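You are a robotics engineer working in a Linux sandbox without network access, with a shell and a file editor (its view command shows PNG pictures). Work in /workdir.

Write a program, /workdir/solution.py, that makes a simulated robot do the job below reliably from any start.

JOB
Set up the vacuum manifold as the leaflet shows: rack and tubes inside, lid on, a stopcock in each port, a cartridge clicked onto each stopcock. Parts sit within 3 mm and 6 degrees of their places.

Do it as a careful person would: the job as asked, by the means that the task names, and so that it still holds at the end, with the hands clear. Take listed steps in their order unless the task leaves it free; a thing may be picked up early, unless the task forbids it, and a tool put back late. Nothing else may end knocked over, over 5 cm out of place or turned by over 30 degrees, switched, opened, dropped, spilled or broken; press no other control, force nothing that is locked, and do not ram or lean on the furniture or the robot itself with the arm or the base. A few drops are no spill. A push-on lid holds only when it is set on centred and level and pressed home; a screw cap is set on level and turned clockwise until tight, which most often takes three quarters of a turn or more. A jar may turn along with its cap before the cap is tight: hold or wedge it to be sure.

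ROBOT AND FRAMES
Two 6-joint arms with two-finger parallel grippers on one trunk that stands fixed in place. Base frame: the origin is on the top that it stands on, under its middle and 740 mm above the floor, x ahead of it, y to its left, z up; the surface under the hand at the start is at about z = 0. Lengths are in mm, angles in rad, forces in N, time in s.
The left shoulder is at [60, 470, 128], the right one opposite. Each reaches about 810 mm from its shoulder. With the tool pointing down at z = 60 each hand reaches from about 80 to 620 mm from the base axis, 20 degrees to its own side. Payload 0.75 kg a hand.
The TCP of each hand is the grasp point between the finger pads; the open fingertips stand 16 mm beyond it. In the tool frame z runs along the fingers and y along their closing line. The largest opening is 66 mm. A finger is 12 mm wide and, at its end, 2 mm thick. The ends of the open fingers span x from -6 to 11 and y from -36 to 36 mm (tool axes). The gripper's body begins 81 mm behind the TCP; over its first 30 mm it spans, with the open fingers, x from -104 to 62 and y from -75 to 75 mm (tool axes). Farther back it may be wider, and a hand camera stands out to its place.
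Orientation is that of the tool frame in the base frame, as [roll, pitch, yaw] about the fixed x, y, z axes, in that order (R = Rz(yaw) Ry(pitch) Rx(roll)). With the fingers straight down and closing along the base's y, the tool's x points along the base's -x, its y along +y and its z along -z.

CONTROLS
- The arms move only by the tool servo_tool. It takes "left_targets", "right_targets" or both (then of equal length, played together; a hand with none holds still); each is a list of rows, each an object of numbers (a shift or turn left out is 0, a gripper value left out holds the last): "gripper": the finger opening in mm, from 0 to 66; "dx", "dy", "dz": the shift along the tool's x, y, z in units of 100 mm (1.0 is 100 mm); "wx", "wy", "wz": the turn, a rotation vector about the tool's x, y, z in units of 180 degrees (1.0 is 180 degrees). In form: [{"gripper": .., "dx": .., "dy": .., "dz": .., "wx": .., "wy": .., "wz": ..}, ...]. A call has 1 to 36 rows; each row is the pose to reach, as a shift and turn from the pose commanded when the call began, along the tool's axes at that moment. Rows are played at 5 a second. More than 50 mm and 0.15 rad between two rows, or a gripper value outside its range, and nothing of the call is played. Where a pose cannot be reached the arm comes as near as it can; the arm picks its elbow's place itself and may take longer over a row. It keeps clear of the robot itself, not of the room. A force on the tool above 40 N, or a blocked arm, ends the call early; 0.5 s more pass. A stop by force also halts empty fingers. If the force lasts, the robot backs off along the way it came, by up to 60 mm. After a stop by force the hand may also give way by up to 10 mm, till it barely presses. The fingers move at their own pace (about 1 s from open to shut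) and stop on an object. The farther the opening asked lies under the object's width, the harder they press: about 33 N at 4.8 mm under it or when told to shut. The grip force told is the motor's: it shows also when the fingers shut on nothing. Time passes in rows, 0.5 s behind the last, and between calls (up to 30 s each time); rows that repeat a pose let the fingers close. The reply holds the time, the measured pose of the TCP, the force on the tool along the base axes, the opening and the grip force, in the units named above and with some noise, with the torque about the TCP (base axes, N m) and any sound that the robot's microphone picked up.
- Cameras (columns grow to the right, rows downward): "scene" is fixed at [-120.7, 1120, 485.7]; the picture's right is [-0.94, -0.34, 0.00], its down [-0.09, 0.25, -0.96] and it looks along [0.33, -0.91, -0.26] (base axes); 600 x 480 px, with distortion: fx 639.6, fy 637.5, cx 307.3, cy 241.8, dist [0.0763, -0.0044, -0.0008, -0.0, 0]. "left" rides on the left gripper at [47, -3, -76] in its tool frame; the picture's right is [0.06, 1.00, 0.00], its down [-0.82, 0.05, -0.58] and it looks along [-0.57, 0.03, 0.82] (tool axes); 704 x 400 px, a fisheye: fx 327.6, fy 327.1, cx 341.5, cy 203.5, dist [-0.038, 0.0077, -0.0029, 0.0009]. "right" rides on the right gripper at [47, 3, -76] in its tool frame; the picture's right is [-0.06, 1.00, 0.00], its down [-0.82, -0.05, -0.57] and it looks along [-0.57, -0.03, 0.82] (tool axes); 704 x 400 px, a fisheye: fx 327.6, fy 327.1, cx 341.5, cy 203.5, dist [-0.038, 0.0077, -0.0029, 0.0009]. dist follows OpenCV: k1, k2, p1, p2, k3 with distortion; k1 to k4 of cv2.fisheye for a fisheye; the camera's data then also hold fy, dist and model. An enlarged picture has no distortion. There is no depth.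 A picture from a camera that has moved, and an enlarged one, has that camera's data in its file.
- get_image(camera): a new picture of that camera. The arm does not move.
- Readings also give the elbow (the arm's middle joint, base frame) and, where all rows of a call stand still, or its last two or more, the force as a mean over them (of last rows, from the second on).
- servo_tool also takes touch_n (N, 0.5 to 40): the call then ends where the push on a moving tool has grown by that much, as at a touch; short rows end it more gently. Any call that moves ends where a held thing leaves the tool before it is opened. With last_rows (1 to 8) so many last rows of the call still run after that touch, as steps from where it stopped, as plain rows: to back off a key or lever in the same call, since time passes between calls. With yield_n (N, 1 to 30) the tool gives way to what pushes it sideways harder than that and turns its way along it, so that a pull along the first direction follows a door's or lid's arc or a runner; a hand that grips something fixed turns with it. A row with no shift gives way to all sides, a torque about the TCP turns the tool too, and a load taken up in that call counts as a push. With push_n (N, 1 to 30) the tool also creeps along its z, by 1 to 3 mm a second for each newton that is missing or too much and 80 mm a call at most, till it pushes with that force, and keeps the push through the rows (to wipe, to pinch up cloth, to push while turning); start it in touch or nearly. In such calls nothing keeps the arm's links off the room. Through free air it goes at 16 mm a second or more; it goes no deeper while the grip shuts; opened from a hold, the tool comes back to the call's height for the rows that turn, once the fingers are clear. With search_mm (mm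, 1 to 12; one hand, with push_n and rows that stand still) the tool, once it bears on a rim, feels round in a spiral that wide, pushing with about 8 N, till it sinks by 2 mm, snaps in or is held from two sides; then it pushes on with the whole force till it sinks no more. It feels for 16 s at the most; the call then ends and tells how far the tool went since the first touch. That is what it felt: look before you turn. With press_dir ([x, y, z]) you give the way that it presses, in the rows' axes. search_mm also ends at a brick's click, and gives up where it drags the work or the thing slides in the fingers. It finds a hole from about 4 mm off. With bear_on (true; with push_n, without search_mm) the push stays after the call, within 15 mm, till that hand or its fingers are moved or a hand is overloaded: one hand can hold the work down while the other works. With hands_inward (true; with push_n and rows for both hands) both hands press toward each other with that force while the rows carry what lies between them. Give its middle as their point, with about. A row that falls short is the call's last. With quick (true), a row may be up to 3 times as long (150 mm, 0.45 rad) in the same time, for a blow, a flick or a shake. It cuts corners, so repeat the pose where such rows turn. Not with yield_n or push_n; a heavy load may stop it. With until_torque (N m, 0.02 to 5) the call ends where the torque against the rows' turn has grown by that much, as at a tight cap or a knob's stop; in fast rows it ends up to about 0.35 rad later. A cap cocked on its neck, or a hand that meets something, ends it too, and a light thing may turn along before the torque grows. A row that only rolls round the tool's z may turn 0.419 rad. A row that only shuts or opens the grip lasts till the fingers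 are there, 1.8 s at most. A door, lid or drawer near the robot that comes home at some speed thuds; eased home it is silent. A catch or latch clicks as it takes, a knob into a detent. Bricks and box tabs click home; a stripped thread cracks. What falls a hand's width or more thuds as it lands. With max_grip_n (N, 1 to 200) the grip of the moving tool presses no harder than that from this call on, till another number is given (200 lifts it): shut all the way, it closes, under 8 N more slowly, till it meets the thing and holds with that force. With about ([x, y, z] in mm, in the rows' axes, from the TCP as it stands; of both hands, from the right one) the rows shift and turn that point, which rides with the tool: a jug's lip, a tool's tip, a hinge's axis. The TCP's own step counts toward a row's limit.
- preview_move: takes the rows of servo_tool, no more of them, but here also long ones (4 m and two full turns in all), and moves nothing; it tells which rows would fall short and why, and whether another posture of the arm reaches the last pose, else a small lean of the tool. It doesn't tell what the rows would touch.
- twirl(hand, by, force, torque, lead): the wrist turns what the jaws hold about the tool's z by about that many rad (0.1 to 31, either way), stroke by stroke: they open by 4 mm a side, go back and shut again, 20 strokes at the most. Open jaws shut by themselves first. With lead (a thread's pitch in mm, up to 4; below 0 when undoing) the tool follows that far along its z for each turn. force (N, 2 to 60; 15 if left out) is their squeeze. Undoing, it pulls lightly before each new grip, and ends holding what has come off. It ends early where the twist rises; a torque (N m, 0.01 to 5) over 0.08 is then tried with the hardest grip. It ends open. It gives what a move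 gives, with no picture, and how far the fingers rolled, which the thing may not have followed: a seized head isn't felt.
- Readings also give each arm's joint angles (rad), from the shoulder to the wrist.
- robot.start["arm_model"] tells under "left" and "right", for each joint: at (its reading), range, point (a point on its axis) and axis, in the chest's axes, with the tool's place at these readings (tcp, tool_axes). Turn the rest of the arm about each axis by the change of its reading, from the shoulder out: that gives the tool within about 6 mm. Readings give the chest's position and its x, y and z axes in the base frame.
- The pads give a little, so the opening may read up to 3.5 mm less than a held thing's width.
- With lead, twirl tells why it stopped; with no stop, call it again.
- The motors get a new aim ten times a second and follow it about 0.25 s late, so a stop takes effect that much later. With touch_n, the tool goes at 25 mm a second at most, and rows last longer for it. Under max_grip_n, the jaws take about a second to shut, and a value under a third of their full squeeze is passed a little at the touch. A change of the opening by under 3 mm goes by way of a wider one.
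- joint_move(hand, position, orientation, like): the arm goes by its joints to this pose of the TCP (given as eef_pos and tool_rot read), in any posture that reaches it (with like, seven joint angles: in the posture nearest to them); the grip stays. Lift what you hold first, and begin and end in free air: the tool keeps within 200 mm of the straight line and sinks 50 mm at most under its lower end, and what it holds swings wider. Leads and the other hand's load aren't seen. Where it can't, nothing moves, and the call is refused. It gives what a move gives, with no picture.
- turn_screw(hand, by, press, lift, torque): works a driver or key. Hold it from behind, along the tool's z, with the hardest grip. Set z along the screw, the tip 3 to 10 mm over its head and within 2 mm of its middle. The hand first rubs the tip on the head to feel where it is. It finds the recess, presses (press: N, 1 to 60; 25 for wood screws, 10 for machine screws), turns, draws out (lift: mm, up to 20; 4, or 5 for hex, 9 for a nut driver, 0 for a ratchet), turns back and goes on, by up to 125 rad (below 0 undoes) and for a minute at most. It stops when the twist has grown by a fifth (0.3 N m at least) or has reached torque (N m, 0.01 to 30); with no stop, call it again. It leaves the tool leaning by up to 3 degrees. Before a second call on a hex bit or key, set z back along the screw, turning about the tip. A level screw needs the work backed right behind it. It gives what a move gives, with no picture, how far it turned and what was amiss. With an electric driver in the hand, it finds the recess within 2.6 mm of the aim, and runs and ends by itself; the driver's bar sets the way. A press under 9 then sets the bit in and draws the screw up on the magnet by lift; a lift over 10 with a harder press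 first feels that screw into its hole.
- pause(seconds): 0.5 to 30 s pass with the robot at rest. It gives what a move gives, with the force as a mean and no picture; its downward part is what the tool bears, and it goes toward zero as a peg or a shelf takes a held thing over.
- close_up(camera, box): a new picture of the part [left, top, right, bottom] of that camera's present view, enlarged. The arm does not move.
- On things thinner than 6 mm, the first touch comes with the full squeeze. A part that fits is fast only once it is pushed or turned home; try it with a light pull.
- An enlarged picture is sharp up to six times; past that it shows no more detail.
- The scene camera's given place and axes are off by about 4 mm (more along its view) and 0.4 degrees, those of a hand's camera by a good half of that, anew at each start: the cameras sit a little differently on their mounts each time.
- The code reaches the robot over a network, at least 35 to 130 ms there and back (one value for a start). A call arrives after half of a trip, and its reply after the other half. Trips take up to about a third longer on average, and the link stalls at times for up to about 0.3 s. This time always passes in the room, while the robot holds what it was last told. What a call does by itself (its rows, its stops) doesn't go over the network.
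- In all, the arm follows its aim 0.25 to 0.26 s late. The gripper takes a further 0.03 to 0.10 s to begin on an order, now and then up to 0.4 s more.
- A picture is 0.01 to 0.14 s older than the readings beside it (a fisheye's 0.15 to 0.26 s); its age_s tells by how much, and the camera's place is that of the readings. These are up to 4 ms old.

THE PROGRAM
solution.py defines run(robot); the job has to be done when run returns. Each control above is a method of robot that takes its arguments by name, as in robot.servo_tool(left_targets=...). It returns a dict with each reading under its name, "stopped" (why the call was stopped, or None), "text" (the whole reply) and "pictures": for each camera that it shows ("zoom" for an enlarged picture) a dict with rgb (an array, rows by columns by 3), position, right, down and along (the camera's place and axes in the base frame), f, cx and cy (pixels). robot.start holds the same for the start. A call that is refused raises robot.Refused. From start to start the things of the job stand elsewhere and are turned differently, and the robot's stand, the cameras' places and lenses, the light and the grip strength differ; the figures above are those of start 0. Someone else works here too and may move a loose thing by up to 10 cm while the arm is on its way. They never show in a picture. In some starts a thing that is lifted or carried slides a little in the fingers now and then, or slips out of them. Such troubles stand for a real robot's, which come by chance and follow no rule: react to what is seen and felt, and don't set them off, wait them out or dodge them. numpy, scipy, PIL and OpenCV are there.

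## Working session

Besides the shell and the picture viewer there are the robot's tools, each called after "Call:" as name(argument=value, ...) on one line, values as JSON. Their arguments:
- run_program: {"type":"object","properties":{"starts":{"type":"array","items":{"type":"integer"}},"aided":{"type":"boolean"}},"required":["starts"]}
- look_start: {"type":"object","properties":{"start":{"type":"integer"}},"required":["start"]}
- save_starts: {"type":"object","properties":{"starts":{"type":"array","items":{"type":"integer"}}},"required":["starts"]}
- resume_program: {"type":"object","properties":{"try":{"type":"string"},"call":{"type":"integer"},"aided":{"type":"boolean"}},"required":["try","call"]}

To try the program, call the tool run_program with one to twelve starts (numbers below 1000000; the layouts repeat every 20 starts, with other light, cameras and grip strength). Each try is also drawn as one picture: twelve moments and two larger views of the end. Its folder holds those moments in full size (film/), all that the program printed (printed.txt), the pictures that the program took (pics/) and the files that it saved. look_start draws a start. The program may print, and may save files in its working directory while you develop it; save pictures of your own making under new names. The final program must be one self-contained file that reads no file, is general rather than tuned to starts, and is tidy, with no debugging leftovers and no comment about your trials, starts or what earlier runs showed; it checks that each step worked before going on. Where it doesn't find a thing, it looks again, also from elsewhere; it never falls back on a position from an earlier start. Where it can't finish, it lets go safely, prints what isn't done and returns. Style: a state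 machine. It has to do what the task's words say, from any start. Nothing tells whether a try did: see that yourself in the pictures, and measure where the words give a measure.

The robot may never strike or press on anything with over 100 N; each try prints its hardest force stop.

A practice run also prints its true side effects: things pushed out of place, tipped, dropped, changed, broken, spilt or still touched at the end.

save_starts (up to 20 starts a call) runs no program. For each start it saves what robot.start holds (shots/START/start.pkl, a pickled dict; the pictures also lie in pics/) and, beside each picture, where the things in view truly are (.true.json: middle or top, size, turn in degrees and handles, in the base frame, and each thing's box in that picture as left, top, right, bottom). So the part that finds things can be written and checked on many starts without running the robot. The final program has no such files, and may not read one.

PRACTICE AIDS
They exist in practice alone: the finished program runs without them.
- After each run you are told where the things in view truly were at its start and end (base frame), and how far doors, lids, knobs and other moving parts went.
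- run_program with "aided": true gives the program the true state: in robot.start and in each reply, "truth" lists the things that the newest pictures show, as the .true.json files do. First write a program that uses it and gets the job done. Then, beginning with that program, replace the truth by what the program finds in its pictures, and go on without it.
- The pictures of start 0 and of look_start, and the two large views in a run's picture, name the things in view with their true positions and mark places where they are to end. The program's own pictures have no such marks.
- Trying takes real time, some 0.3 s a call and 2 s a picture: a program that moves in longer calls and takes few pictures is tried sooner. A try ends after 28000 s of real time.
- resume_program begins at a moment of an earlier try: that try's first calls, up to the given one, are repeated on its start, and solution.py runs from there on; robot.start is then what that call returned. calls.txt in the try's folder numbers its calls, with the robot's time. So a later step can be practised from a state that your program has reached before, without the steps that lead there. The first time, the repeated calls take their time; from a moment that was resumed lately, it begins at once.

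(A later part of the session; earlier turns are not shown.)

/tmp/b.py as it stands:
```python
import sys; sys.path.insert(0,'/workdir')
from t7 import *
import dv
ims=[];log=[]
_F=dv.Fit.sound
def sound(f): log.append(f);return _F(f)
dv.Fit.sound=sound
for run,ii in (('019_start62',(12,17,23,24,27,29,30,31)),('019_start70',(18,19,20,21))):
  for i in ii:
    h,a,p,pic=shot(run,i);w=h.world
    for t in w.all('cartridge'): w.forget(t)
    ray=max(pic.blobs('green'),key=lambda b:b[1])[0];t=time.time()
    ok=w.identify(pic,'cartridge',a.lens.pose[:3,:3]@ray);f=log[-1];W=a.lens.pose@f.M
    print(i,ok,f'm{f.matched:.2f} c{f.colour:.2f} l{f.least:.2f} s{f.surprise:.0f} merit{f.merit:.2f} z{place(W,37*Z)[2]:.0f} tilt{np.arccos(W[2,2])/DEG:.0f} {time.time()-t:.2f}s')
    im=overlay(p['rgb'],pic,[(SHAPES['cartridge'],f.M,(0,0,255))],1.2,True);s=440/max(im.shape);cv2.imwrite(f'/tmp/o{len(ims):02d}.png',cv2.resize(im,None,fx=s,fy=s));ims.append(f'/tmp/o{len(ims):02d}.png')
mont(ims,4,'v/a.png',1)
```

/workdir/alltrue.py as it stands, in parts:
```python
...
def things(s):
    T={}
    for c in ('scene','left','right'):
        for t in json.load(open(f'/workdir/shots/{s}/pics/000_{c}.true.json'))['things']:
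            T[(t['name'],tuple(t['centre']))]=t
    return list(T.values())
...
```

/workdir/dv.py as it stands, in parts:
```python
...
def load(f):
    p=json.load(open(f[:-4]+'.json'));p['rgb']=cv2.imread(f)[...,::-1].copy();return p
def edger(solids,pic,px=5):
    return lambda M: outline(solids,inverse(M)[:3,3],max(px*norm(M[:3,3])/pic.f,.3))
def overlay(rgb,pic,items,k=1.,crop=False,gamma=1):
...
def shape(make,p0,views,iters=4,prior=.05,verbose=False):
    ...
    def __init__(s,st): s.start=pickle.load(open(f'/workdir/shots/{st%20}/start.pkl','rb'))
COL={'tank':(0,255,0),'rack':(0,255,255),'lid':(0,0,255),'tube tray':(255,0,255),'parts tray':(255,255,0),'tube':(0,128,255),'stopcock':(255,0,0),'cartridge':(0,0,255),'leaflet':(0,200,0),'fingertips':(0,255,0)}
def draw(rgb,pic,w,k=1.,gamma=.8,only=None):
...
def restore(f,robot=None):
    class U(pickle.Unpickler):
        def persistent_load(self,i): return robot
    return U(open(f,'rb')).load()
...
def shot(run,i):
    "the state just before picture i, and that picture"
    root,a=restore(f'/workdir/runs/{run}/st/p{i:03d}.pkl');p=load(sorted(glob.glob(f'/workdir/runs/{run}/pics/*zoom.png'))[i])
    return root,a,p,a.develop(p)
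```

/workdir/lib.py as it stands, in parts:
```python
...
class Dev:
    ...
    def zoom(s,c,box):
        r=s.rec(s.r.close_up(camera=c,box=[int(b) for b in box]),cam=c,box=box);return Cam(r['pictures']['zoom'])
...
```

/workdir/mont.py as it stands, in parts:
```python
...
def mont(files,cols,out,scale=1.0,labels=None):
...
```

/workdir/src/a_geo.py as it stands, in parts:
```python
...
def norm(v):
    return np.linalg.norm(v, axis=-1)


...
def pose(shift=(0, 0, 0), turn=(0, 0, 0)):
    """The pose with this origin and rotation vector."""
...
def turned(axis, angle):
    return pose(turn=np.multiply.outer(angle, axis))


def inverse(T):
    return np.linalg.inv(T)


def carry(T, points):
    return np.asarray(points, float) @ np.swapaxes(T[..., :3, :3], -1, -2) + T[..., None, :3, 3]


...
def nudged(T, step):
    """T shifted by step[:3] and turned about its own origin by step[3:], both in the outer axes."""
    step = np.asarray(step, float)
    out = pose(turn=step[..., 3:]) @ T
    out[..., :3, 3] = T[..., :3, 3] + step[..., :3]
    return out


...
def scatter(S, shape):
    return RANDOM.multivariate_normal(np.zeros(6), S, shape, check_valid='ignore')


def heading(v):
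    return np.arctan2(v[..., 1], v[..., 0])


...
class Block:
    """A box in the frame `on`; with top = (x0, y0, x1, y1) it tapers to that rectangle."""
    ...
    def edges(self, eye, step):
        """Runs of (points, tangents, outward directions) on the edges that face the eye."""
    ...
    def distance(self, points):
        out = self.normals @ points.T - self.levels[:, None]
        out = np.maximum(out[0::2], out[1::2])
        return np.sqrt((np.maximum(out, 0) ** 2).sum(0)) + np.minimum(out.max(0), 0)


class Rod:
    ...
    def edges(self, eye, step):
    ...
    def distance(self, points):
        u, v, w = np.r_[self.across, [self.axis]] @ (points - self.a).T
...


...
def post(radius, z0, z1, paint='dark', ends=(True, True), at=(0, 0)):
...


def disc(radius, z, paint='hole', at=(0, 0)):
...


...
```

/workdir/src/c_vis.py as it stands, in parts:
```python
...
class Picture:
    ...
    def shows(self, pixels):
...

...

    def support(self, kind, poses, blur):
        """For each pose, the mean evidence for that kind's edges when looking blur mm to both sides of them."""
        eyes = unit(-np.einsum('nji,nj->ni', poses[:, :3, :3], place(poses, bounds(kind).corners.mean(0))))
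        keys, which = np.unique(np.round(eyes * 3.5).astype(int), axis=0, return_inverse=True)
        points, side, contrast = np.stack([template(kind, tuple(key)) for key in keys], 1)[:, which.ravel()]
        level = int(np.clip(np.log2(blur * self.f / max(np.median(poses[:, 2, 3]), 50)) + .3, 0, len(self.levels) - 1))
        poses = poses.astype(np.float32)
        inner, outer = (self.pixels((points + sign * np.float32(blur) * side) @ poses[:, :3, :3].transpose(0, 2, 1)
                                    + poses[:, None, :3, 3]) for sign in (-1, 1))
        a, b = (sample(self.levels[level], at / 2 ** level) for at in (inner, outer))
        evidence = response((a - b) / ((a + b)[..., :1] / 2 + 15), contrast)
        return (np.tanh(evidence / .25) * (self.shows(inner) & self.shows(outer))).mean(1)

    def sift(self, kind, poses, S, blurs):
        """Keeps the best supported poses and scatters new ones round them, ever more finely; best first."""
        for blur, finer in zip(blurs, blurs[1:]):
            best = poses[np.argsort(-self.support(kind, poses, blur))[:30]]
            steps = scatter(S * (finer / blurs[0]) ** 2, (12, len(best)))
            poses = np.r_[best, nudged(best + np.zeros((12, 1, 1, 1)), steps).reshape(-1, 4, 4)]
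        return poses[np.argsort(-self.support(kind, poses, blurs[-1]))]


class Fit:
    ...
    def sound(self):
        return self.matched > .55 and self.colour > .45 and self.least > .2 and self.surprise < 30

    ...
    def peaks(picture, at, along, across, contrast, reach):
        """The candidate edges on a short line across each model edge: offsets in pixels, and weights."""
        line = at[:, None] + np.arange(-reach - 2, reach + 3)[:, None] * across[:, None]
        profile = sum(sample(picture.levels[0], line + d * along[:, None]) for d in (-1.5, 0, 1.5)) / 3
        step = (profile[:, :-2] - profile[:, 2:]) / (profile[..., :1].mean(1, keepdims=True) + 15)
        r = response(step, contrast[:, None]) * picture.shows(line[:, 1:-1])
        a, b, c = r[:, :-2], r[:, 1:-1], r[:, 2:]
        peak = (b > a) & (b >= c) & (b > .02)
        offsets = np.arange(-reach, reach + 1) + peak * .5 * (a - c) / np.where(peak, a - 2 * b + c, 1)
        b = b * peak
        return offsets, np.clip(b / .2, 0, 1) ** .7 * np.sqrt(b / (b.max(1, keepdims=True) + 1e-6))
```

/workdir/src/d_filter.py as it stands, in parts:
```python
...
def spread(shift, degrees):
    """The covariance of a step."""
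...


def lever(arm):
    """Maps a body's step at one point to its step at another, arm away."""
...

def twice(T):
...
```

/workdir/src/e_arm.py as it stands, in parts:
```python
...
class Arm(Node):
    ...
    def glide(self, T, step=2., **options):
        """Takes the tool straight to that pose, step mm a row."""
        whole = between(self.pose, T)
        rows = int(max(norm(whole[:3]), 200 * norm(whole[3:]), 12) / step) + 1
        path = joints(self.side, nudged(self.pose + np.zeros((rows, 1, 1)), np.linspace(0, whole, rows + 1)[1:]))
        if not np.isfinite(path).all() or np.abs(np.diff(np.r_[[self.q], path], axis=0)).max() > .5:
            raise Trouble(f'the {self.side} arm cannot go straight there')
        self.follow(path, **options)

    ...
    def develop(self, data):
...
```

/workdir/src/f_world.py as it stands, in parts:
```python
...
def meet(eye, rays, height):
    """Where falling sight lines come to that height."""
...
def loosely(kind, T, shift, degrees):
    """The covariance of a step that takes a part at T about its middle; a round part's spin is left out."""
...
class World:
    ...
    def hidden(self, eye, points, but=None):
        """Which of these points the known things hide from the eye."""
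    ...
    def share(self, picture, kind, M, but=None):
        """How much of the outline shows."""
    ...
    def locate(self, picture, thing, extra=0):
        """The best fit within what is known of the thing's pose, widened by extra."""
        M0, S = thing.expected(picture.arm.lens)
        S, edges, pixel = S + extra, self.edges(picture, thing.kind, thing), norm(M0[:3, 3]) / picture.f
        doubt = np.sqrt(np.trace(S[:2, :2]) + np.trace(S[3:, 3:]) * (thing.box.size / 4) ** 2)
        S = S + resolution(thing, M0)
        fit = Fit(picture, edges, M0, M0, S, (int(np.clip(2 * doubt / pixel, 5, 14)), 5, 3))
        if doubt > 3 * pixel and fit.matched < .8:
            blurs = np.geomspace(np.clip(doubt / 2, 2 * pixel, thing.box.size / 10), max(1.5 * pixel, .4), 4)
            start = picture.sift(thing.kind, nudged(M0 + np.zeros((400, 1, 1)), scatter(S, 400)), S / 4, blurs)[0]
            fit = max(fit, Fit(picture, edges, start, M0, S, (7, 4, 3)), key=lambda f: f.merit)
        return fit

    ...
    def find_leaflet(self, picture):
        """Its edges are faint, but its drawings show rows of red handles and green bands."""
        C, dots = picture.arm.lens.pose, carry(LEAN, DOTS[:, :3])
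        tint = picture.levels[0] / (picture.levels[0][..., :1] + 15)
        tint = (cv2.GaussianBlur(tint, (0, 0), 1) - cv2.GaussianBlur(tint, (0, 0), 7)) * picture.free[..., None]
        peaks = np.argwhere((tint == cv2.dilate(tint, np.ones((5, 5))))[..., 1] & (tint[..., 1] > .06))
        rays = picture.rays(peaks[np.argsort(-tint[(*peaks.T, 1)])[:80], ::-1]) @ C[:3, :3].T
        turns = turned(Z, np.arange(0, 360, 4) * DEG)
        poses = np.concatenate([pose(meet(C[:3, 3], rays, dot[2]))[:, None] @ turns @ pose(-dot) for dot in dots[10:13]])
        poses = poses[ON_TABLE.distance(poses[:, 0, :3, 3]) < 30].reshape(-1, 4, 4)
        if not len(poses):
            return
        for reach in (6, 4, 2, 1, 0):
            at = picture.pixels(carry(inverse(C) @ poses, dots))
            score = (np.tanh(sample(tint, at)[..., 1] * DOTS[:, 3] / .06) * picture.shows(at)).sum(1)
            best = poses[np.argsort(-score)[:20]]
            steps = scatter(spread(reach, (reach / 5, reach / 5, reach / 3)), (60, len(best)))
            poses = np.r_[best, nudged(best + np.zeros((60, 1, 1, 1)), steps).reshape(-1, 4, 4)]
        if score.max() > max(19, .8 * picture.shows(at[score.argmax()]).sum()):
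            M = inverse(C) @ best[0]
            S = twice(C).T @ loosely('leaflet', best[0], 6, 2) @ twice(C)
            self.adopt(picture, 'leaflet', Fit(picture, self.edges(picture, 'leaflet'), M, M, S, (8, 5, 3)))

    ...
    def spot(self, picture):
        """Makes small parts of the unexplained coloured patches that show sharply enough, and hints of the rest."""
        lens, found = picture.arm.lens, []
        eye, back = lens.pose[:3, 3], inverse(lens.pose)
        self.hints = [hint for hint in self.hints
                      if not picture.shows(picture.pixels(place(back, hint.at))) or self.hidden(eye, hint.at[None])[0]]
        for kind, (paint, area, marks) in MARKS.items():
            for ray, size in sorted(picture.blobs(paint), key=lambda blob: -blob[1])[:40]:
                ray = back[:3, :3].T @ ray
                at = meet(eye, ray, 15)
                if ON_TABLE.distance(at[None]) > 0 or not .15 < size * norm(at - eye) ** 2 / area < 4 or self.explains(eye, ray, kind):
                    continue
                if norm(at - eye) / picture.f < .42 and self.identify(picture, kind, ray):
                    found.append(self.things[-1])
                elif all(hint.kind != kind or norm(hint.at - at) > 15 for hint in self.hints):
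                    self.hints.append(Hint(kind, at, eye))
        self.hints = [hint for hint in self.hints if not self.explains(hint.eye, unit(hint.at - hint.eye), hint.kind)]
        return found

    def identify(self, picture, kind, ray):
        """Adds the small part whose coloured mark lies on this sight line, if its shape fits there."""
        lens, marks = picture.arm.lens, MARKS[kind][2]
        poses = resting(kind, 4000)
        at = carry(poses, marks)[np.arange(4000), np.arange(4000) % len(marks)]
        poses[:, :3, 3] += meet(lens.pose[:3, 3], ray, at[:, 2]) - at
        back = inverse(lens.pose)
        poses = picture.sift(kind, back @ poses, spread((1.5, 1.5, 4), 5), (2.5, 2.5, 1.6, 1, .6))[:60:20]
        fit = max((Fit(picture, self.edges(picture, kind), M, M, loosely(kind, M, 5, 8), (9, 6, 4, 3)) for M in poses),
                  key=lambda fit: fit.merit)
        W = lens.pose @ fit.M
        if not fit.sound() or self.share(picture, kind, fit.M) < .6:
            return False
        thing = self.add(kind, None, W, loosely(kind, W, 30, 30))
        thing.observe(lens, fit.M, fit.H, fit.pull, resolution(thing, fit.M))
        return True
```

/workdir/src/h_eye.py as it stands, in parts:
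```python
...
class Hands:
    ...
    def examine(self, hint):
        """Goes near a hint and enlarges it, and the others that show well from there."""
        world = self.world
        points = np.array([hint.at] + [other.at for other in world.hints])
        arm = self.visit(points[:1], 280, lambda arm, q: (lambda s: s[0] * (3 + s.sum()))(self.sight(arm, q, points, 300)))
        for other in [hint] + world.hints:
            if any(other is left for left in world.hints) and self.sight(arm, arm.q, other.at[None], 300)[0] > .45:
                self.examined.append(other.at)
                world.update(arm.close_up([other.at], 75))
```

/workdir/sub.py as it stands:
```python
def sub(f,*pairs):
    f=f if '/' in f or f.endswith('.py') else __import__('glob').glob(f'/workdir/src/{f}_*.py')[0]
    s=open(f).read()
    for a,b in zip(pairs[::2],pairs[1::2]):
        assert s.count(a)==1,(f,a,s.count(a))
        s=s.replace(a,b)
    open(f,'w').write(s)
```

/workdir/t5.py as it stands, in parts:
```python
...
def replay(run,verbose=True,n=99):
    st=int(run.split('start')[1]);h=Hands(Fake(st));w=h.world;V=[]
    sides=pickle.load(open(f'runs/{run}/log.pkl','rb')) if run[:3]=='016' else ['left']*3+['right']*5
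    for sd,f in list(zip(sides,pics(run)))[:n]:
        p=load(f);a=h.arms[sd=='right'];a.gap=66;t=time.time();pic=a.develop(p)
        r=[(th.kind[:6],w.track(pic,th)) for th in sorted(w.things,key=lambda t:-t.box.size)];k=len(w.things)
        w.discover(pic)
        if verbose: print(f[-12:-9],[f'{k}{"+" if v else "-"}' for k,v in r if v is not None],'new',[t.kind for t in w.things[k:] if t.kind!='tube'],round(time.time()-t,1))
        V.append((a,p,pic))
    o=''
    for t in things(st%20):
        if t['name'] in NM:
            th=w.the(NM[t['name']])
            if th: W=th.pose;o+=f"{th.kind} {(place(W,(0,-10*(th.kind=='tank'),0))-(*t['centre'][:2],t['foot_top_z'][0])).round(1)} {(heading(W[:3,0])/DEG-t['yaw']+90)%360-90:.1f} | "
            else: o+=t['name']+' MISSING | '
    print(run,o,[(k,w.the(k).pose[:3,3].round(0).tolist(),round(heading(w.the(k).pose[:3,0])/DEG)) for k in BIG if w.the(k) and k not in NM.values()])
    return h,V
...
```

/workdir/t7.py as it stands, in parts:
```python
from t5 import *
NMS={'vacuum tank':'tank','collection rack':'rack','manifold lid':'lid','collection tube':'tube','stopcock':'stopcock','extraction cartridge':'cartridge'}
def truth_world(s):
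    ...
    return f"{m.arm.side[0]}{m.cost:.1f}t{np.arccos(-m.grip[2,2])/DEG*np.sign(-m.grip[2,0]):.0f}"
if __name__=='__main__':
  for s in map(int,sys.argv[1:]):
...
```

View /workdir/v/a.png

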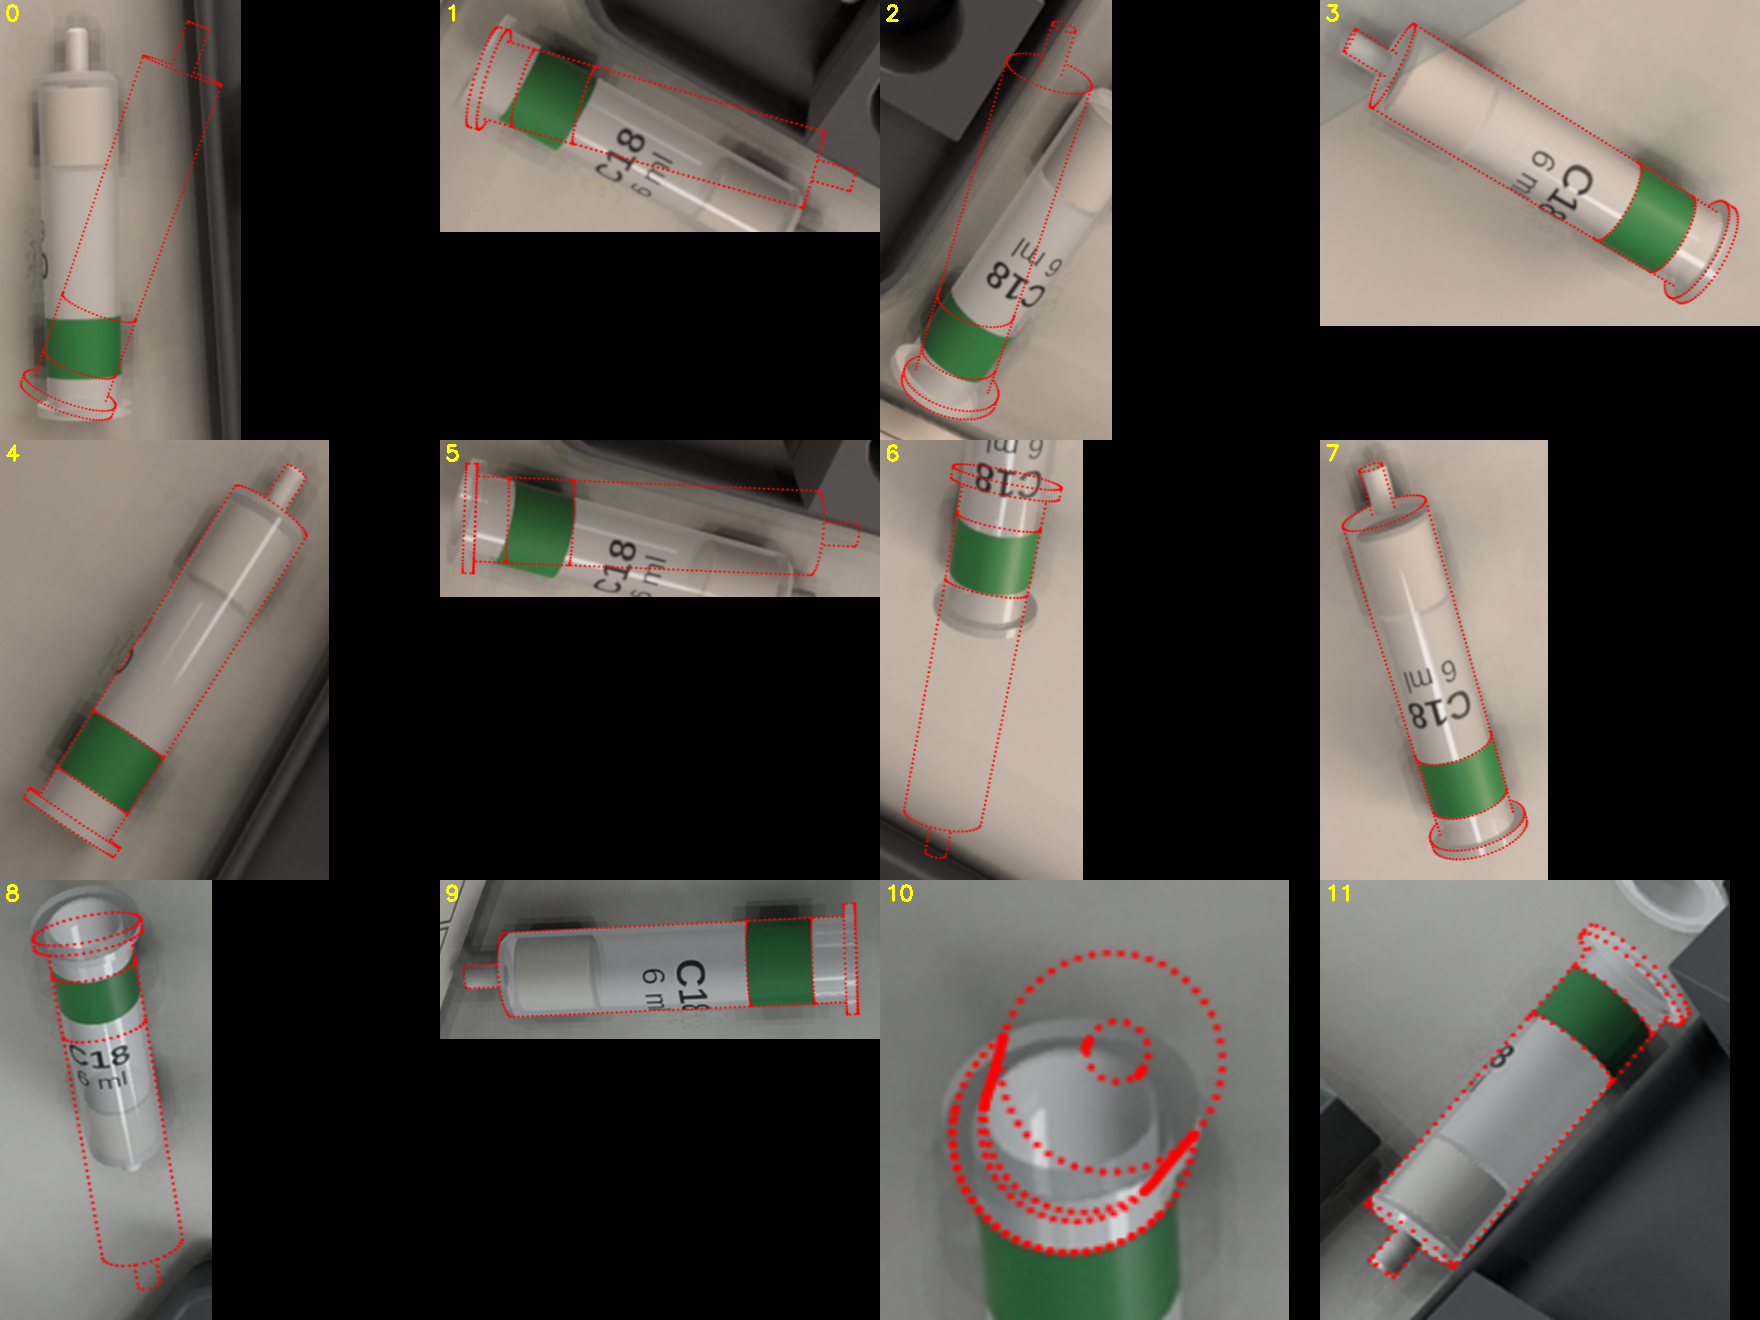

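```bash
cd /workdir; python3 - <<'E'
from sub import sub
sub('c','''    def support(self, kind, poses, blur):
        """For each pose, the mean evidence for that kind's edges when looking blur mm to both sides of them."""''',
'''    def support(self, kind, poses, blur, plain):
        """For each pose, the evidence for that kind's edges, from blur mm to both sides; plain weighs the uncoloured ones."""''',
'''        return (np.tanh(evidence / .25) * (self.shows(inner) & self.shows(outer))).mean(1)
''','''        vivid = norm(contrast[..., 1:]) > .2
        evidence = np.tanh(evidence / np.where(vivid, .4, np.clip(blur / 10, .08, .25))) * (self.shows(inner) & self.shows(outer))
        weights = np.where(vivid, 1, plain)
        return (evidence * weights).sum(1) / (weights.sum(1) + 3)
''',
"def sift(self, kind, poses, S, blurs):","def sift(self, kind, poses, S, blurs, pivot=(0, 0, 0), plain=1.):",
"self.support(kind, poses, blur))[:30]]","self.support(kind, poses, blur, plain))[:30]]",
"nudged(best + np.zeros((12, 1, 1, 1)), steps).reshape(-1, 4, 4)]","(nudged(best @ pose(pivot), steps) @ pose(np.negative(pivot))).reshape(-1, 4, 4)]",
"self.support(kind, poses, blurs[-1]))]","self.support(kind, poses, blurs[-1], plain))]",
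"(b > .02)","(b > np.clip(3.5 * np.median(np.abs(np.diff(step[..., 0]))), .01, .025))",
"self.least > .2","self.least > .15")
sub('f','''        back = inverse(lens.pose)
        poses = picture.sift(kind, back @ poses, spread((1.5, 1.5, 4), 5), (2.5, 2.5, 1.6, 1, .6))[:60:20]
        fit = max((Fit(picture, self.edges(picture, kind), M, M, loosely(kind, M, 5, 8), (9, 6, 4, 3)) for M in poses),
                  key=lambda fit: fit.merit)
''','''        poses = picture.sift(kind, inverse(lens.pose) @ poses, spread((1.2, 1.2, 5), 6), (2, 2, 1.4, 1, .7), marks[0], .05)[:30]
        fits = []
        for flip in pose(marks[0]) @ turned(Y, [0, np.pi]) @ pose(np.negative(marks[0])):
            M = picture.sift(kind, poses @ flip, spread((.3, .3, 3), 3), (.8, .8, .6, .45), marks[0])[0]
            fits.append(Fit(picture, self.edges(picture, kind), M, M, loosely(kind, M, 5, 8), (7, 4, 3)))
        fit = max(fits, key=lambda fit: fit.merit)
''',
'''                at = meet(eye, ray, 15)
''','''                at = meet(eye, ray, np.array([15, 45]))
                at = at[int(self.hidden(eye, at[:1])[0])]
''',"best + np.zeros((60, 1, 1, 1))","best")
sub('a','''    out[..., :3, 3] = T[..., :3, 3] + step[..., :3]''','''    out[..., :3, 3] = T[..., :3, 3] + step[..., :3]''')
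sub('f',"nudged(M0 + np.zeros((400, 1, 1)), scatter(S, 400))","nudged(M0, scatter(S, 400))")
sub('e',"nudged(self.pose + np.zeros((rows, 1, 1)), np","nudged(self.pose, np")
sub('h',"        points = np.array([hint.at]","        self.examined.append(hint.at)\n        points = np.array([hint.at]","                self.examined.append(other.at)\n","")
E
sed -i 's/f=log\[-1\];/f=log[-1];/' /tmp/b.py; python3 /tmp/b.py
cat > t8.py <<'E'
from t7 import *
def closeups(runs):
    for run in runs:
        end=restore(f'runs/{run}/st/end.pkl');T=things(int(run.split('start')[1])%20)
        for i,f in enumerate(sorted(glob.glob(f'runs/{run}/pics/*zoom.png'))):
            p=load(f)
            if p['f']<1000: continue
            a=end.arms[restore(f'runs/{run}/st/p{i:03d}.pkl')[1].side=='right'];yield end,a,p,a.develop(p),T
def show(V,mk,p,cols=6,out='v/a.png'):
    fs=[]
    for i,v in enumerate(V):
        im=overlay(v['rgb'],v['pic'],[(mk(*p),v['M'],(255,0,0))],3,True);s=300/max(im.shape);fs.append(f'/tmp/o{i:02d}.png');cv2.imwrite(fs[-1],cv2.resize(im,None,fx=s,fy=s,interpolation=cv2.INTER_AREA))
    mont(fs,cols,out,1)
if __name__=='__main__':
    V=[]
    for h,a,p,pic,T in closeups([f'019_start{s}' for s in (61,62,75,70)]):
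        w=h.world;C=a.lens.pose
        for t in T:
            if t['name']=='stopcock' and t['tilt']==0:
                th=min(w.all('stopcock'),key=lambda x:norm(x.middle-t['centre']))
                W=pose((*t['centre'][:2],t['foot_top_z'][0]),Z*t['yaw']*DEG);M=inverse(C)@W
                if M[2,3]<50 or M[2,3]>380 or norm(th.middle-t['centre'])>20 or w.share(pic,'stopcock',M,th)<.9: continue
                S=twice(C).T@spread((4,4,1.5),(.4,.4,1.5))@twice(C)
                M1=pic.sift('stopcock',nudged(M,scatter(S,600)),S/9,(2,1.4,1,.6))[0];F=Fit(pic,edger(SHAPES['stopcock'],pic),M1,M,S,(7,4,3))
                if F.matched>.45: V.append(dict(pic=pic,M=F.M,M0=M,S=S,rgb=p['rgb']))
    print(len(V))
    def mk(sr=2.9,sz=10.5,r=6,L=35.8,hr=3.5,pz=17.4,pr=3.9,pb=7.2,pf=7.7,bx=1.4,by=13.2,b0=11.7,b1=23.2):
        return [post(sr,0,sz,'cream',(True,False)),post(r,sz,L,'cream'),disc(hr,L,'grey'),Rod((0,pb,pz),(0,-pf,pz),pr,'red'),Block((-bx,-by,b0),(bx,-pf,b1),'red',False)]
    p,sd=shape(mk,mk.__defaults__,V,7);print(dict(zip(mk.__code__.co_varnames,p.round(2).tolist())),sd,np.array([v['fit'].matched for v in V]));show(V[:24],mk,p)
E
python3 t8.py
```

```text
12 True m0.79 c0.97 l0.57 s0 merit0.72 z9 tilt88 1.24s
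17 True m0.71 c0.95 l0.52 s0 merit0.61 z9 tilt88 0.85s
23 True m0.77 c0.91 l0.35 s0 merit0.64 z9 tilt89 0.73s
24 True m0.70 c1.00 l0.27 s0 merit0.55 z7 tilt88 0.70s
27 True m0.72 c0.96 l0.33 s1 merit0.61 z6 tilt86 0.61s
29 True m0.71 c0.95 l0.54 s0 merit0.62 z8 tilt87 0.76s
30 False m0.52 c0.65 l0.18 s2 merit0.43 z4 tilt94 0.59s
31 True m0.77 c1.00 l0.44 s1 merit0.62 z9 tilt89 0.56s
18 True m0.84 c0.95 l0.38 s1 merit0.70 z8 tilt87 0.63s
19 True m0.92 c0.96 l0.65 s0 merit0.88 z8 tilt88 0.67s
20 True m0.85 c0.91 l0.33 s1 merit0.71 z6 tilt88 0.54s
21 True m0.82 c0.86 l0.56 s0 merit0.71 z7 tilt88 0.53s
11
{'sr': 2.76, 'sz': 10.99, 'r': 6.22, 'L': 36.44, 'hr': 2.5, 'pz': 17.88, 'pr': 3.95, 'pb': 7.35, 'pf': 8.47, 'bx': 1.39, 'by': 13.77, 'b0': 11.86, 'b1': 23.56} [0.34 0.91 0.04 0.8  0.14 0.85 0.06 0.11 0.11 0.06 0.11 0.91 0.86] [0.78 0.79 0.64 0.81 0.83 0.8  0.83 0.79 0.85 0.86 0.79]
```

View /workdir/v/a.png

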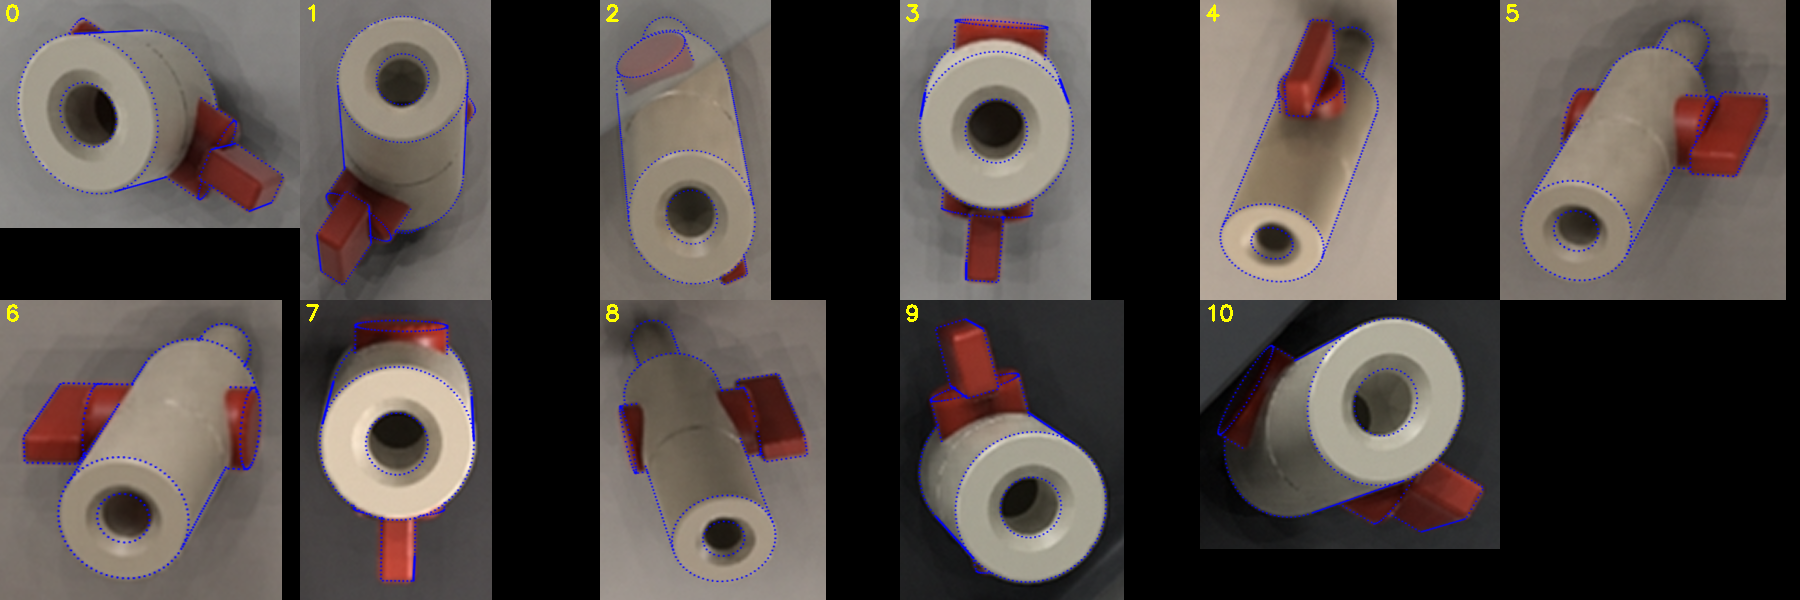

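```bash
cd /workdir; python3 - <<'E'
from sub import sub
sub('b',"""[post(2.9, 0, 10.5, 'cream', (True, False)), post(6, 10.5, 35.8, 'cream'), disc(3.5, 35.8, 'grey'),
                 Rod((0, 7.2, 17.4), (0, -7.7, 17.4), 3.9, 'red'), Block((-1.4, -13.2, 11.7), (1.4, -7.7, 23.2), 'red', False)]""",
"""[post(2.9, 0, 11, 'cream', (True, False)), post(6.2, 11, 36.9, 'cream'), disc(3.6, 36.9, 'pale'),
                 Rod((0, 7.4, 18), (0, -8.4, 18), 4, 'red'), Block((-1.4, -13.8, 12), (1.4, -8.4, 23.9), 'red', False)]""")
sub('f',"((0, 6, 17.4), (0, -10, 17.4))","((0, 6, 18), (0, -10, 18))")
E
cat > /tmp/c.py <<'E'
import sys; sys.path.insert(0,'/workdir')
from t8 import *
V=[]
for h,a,p,pic,T in closeups([f'019_start{s}' for s in (61,62,75,70,63)]):
    w=h.world;C=a.lens.pose
    for th in w.all('cartridge'):
        W=th.pose;m=th.middle
        if abs(W[2,2])>.1 or m[2]>17: continue
        z=8.8+4*(w.the('parts tray').box.distance(carry(inverse(w.the('parts tray').pose),[m]))[0]<0)
        W=pose((*m[:2],z),Z*heading(W[:3,2]))@turned(Y,88*DEG)@pose(-37*Z);M=inverse(C)@W
        if M[2,3]<50 or M[2,3]>380 or w.share(pic,'cartridge',M,th)<.9: continue
        S=twice(C).T@(lever(W[:3,3]-m)@spread((4,4,1.3),(1,1,2))@lever(W[:3,3]-m).T)@twice(C)
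        M1=pic.sift('cartridge',nudged(M,scatter(S,900)),S/9,(2,1.4,1,.6),plain=.3)[0];F=Fit(pic,edger(SHAPES['cartridge'],pic),M1,M,S,(7,4,3))
        if F.matched>.6: V.append(dict(pic=pic,M=F.M,M0=M,S=S,rgb=p['rgb']))
print(len(V))
def mk(tr=2.1,tz=8,r=7.75,g0=54,g1=66,gr=7.8,f0=72,f1=74,fr=10):
    return [post(tr,0,tz,'white',(True,False)),post(r,tz,g0,'white',(True,False)),post(gr,g0,g1,'green'),post(r,g1,f0,'white',(False,False)),post(fr,f0,f1,'white')]
p,sd=shape(mk,mk.__defaults__,V,7);print(dict(zip(mk.__code__.co_varnames,p.round(2).tolist())),sd,np.array([v['fit'].matched for v in V]))
fs=[]
for i,v in enumerate(V[:8]):
    im=overlay(v['rgb'],v['pic'],[(mk(*p),v['M'],(255,0,0))],2,True);s=460/max(im.shape);fs.append(f'/tmp/o{i:02d}.png');cv2.imwrite(fs[-1],cv2.resize(im,None,fx=s,fy=s,interpolation=cv2.INTER_AREA))
mont(fs,4,'v/a.png',1)
E
python3 /tmp/c.py
```

```text
21
{'tr': 2.16, 'tz': 7.89, 'r': 7.81, 'g0': 53.79, 'g1': 65.67, 'gr': 7.78, 'f0': 71.77, 'f1': 73.77, 'fr': 9.98} [0.04 0.09 0.02 0.11 0.12 0.03 0.12 0.12 0.04] [0.85 0.84 0.91 0.89 0.88 0.88 0.7  0.87 0.83 0.7  0.72 0.77 0.81 0.92 0.92 0.8  0.91 0.89 0.78 0.92 0.77]
```

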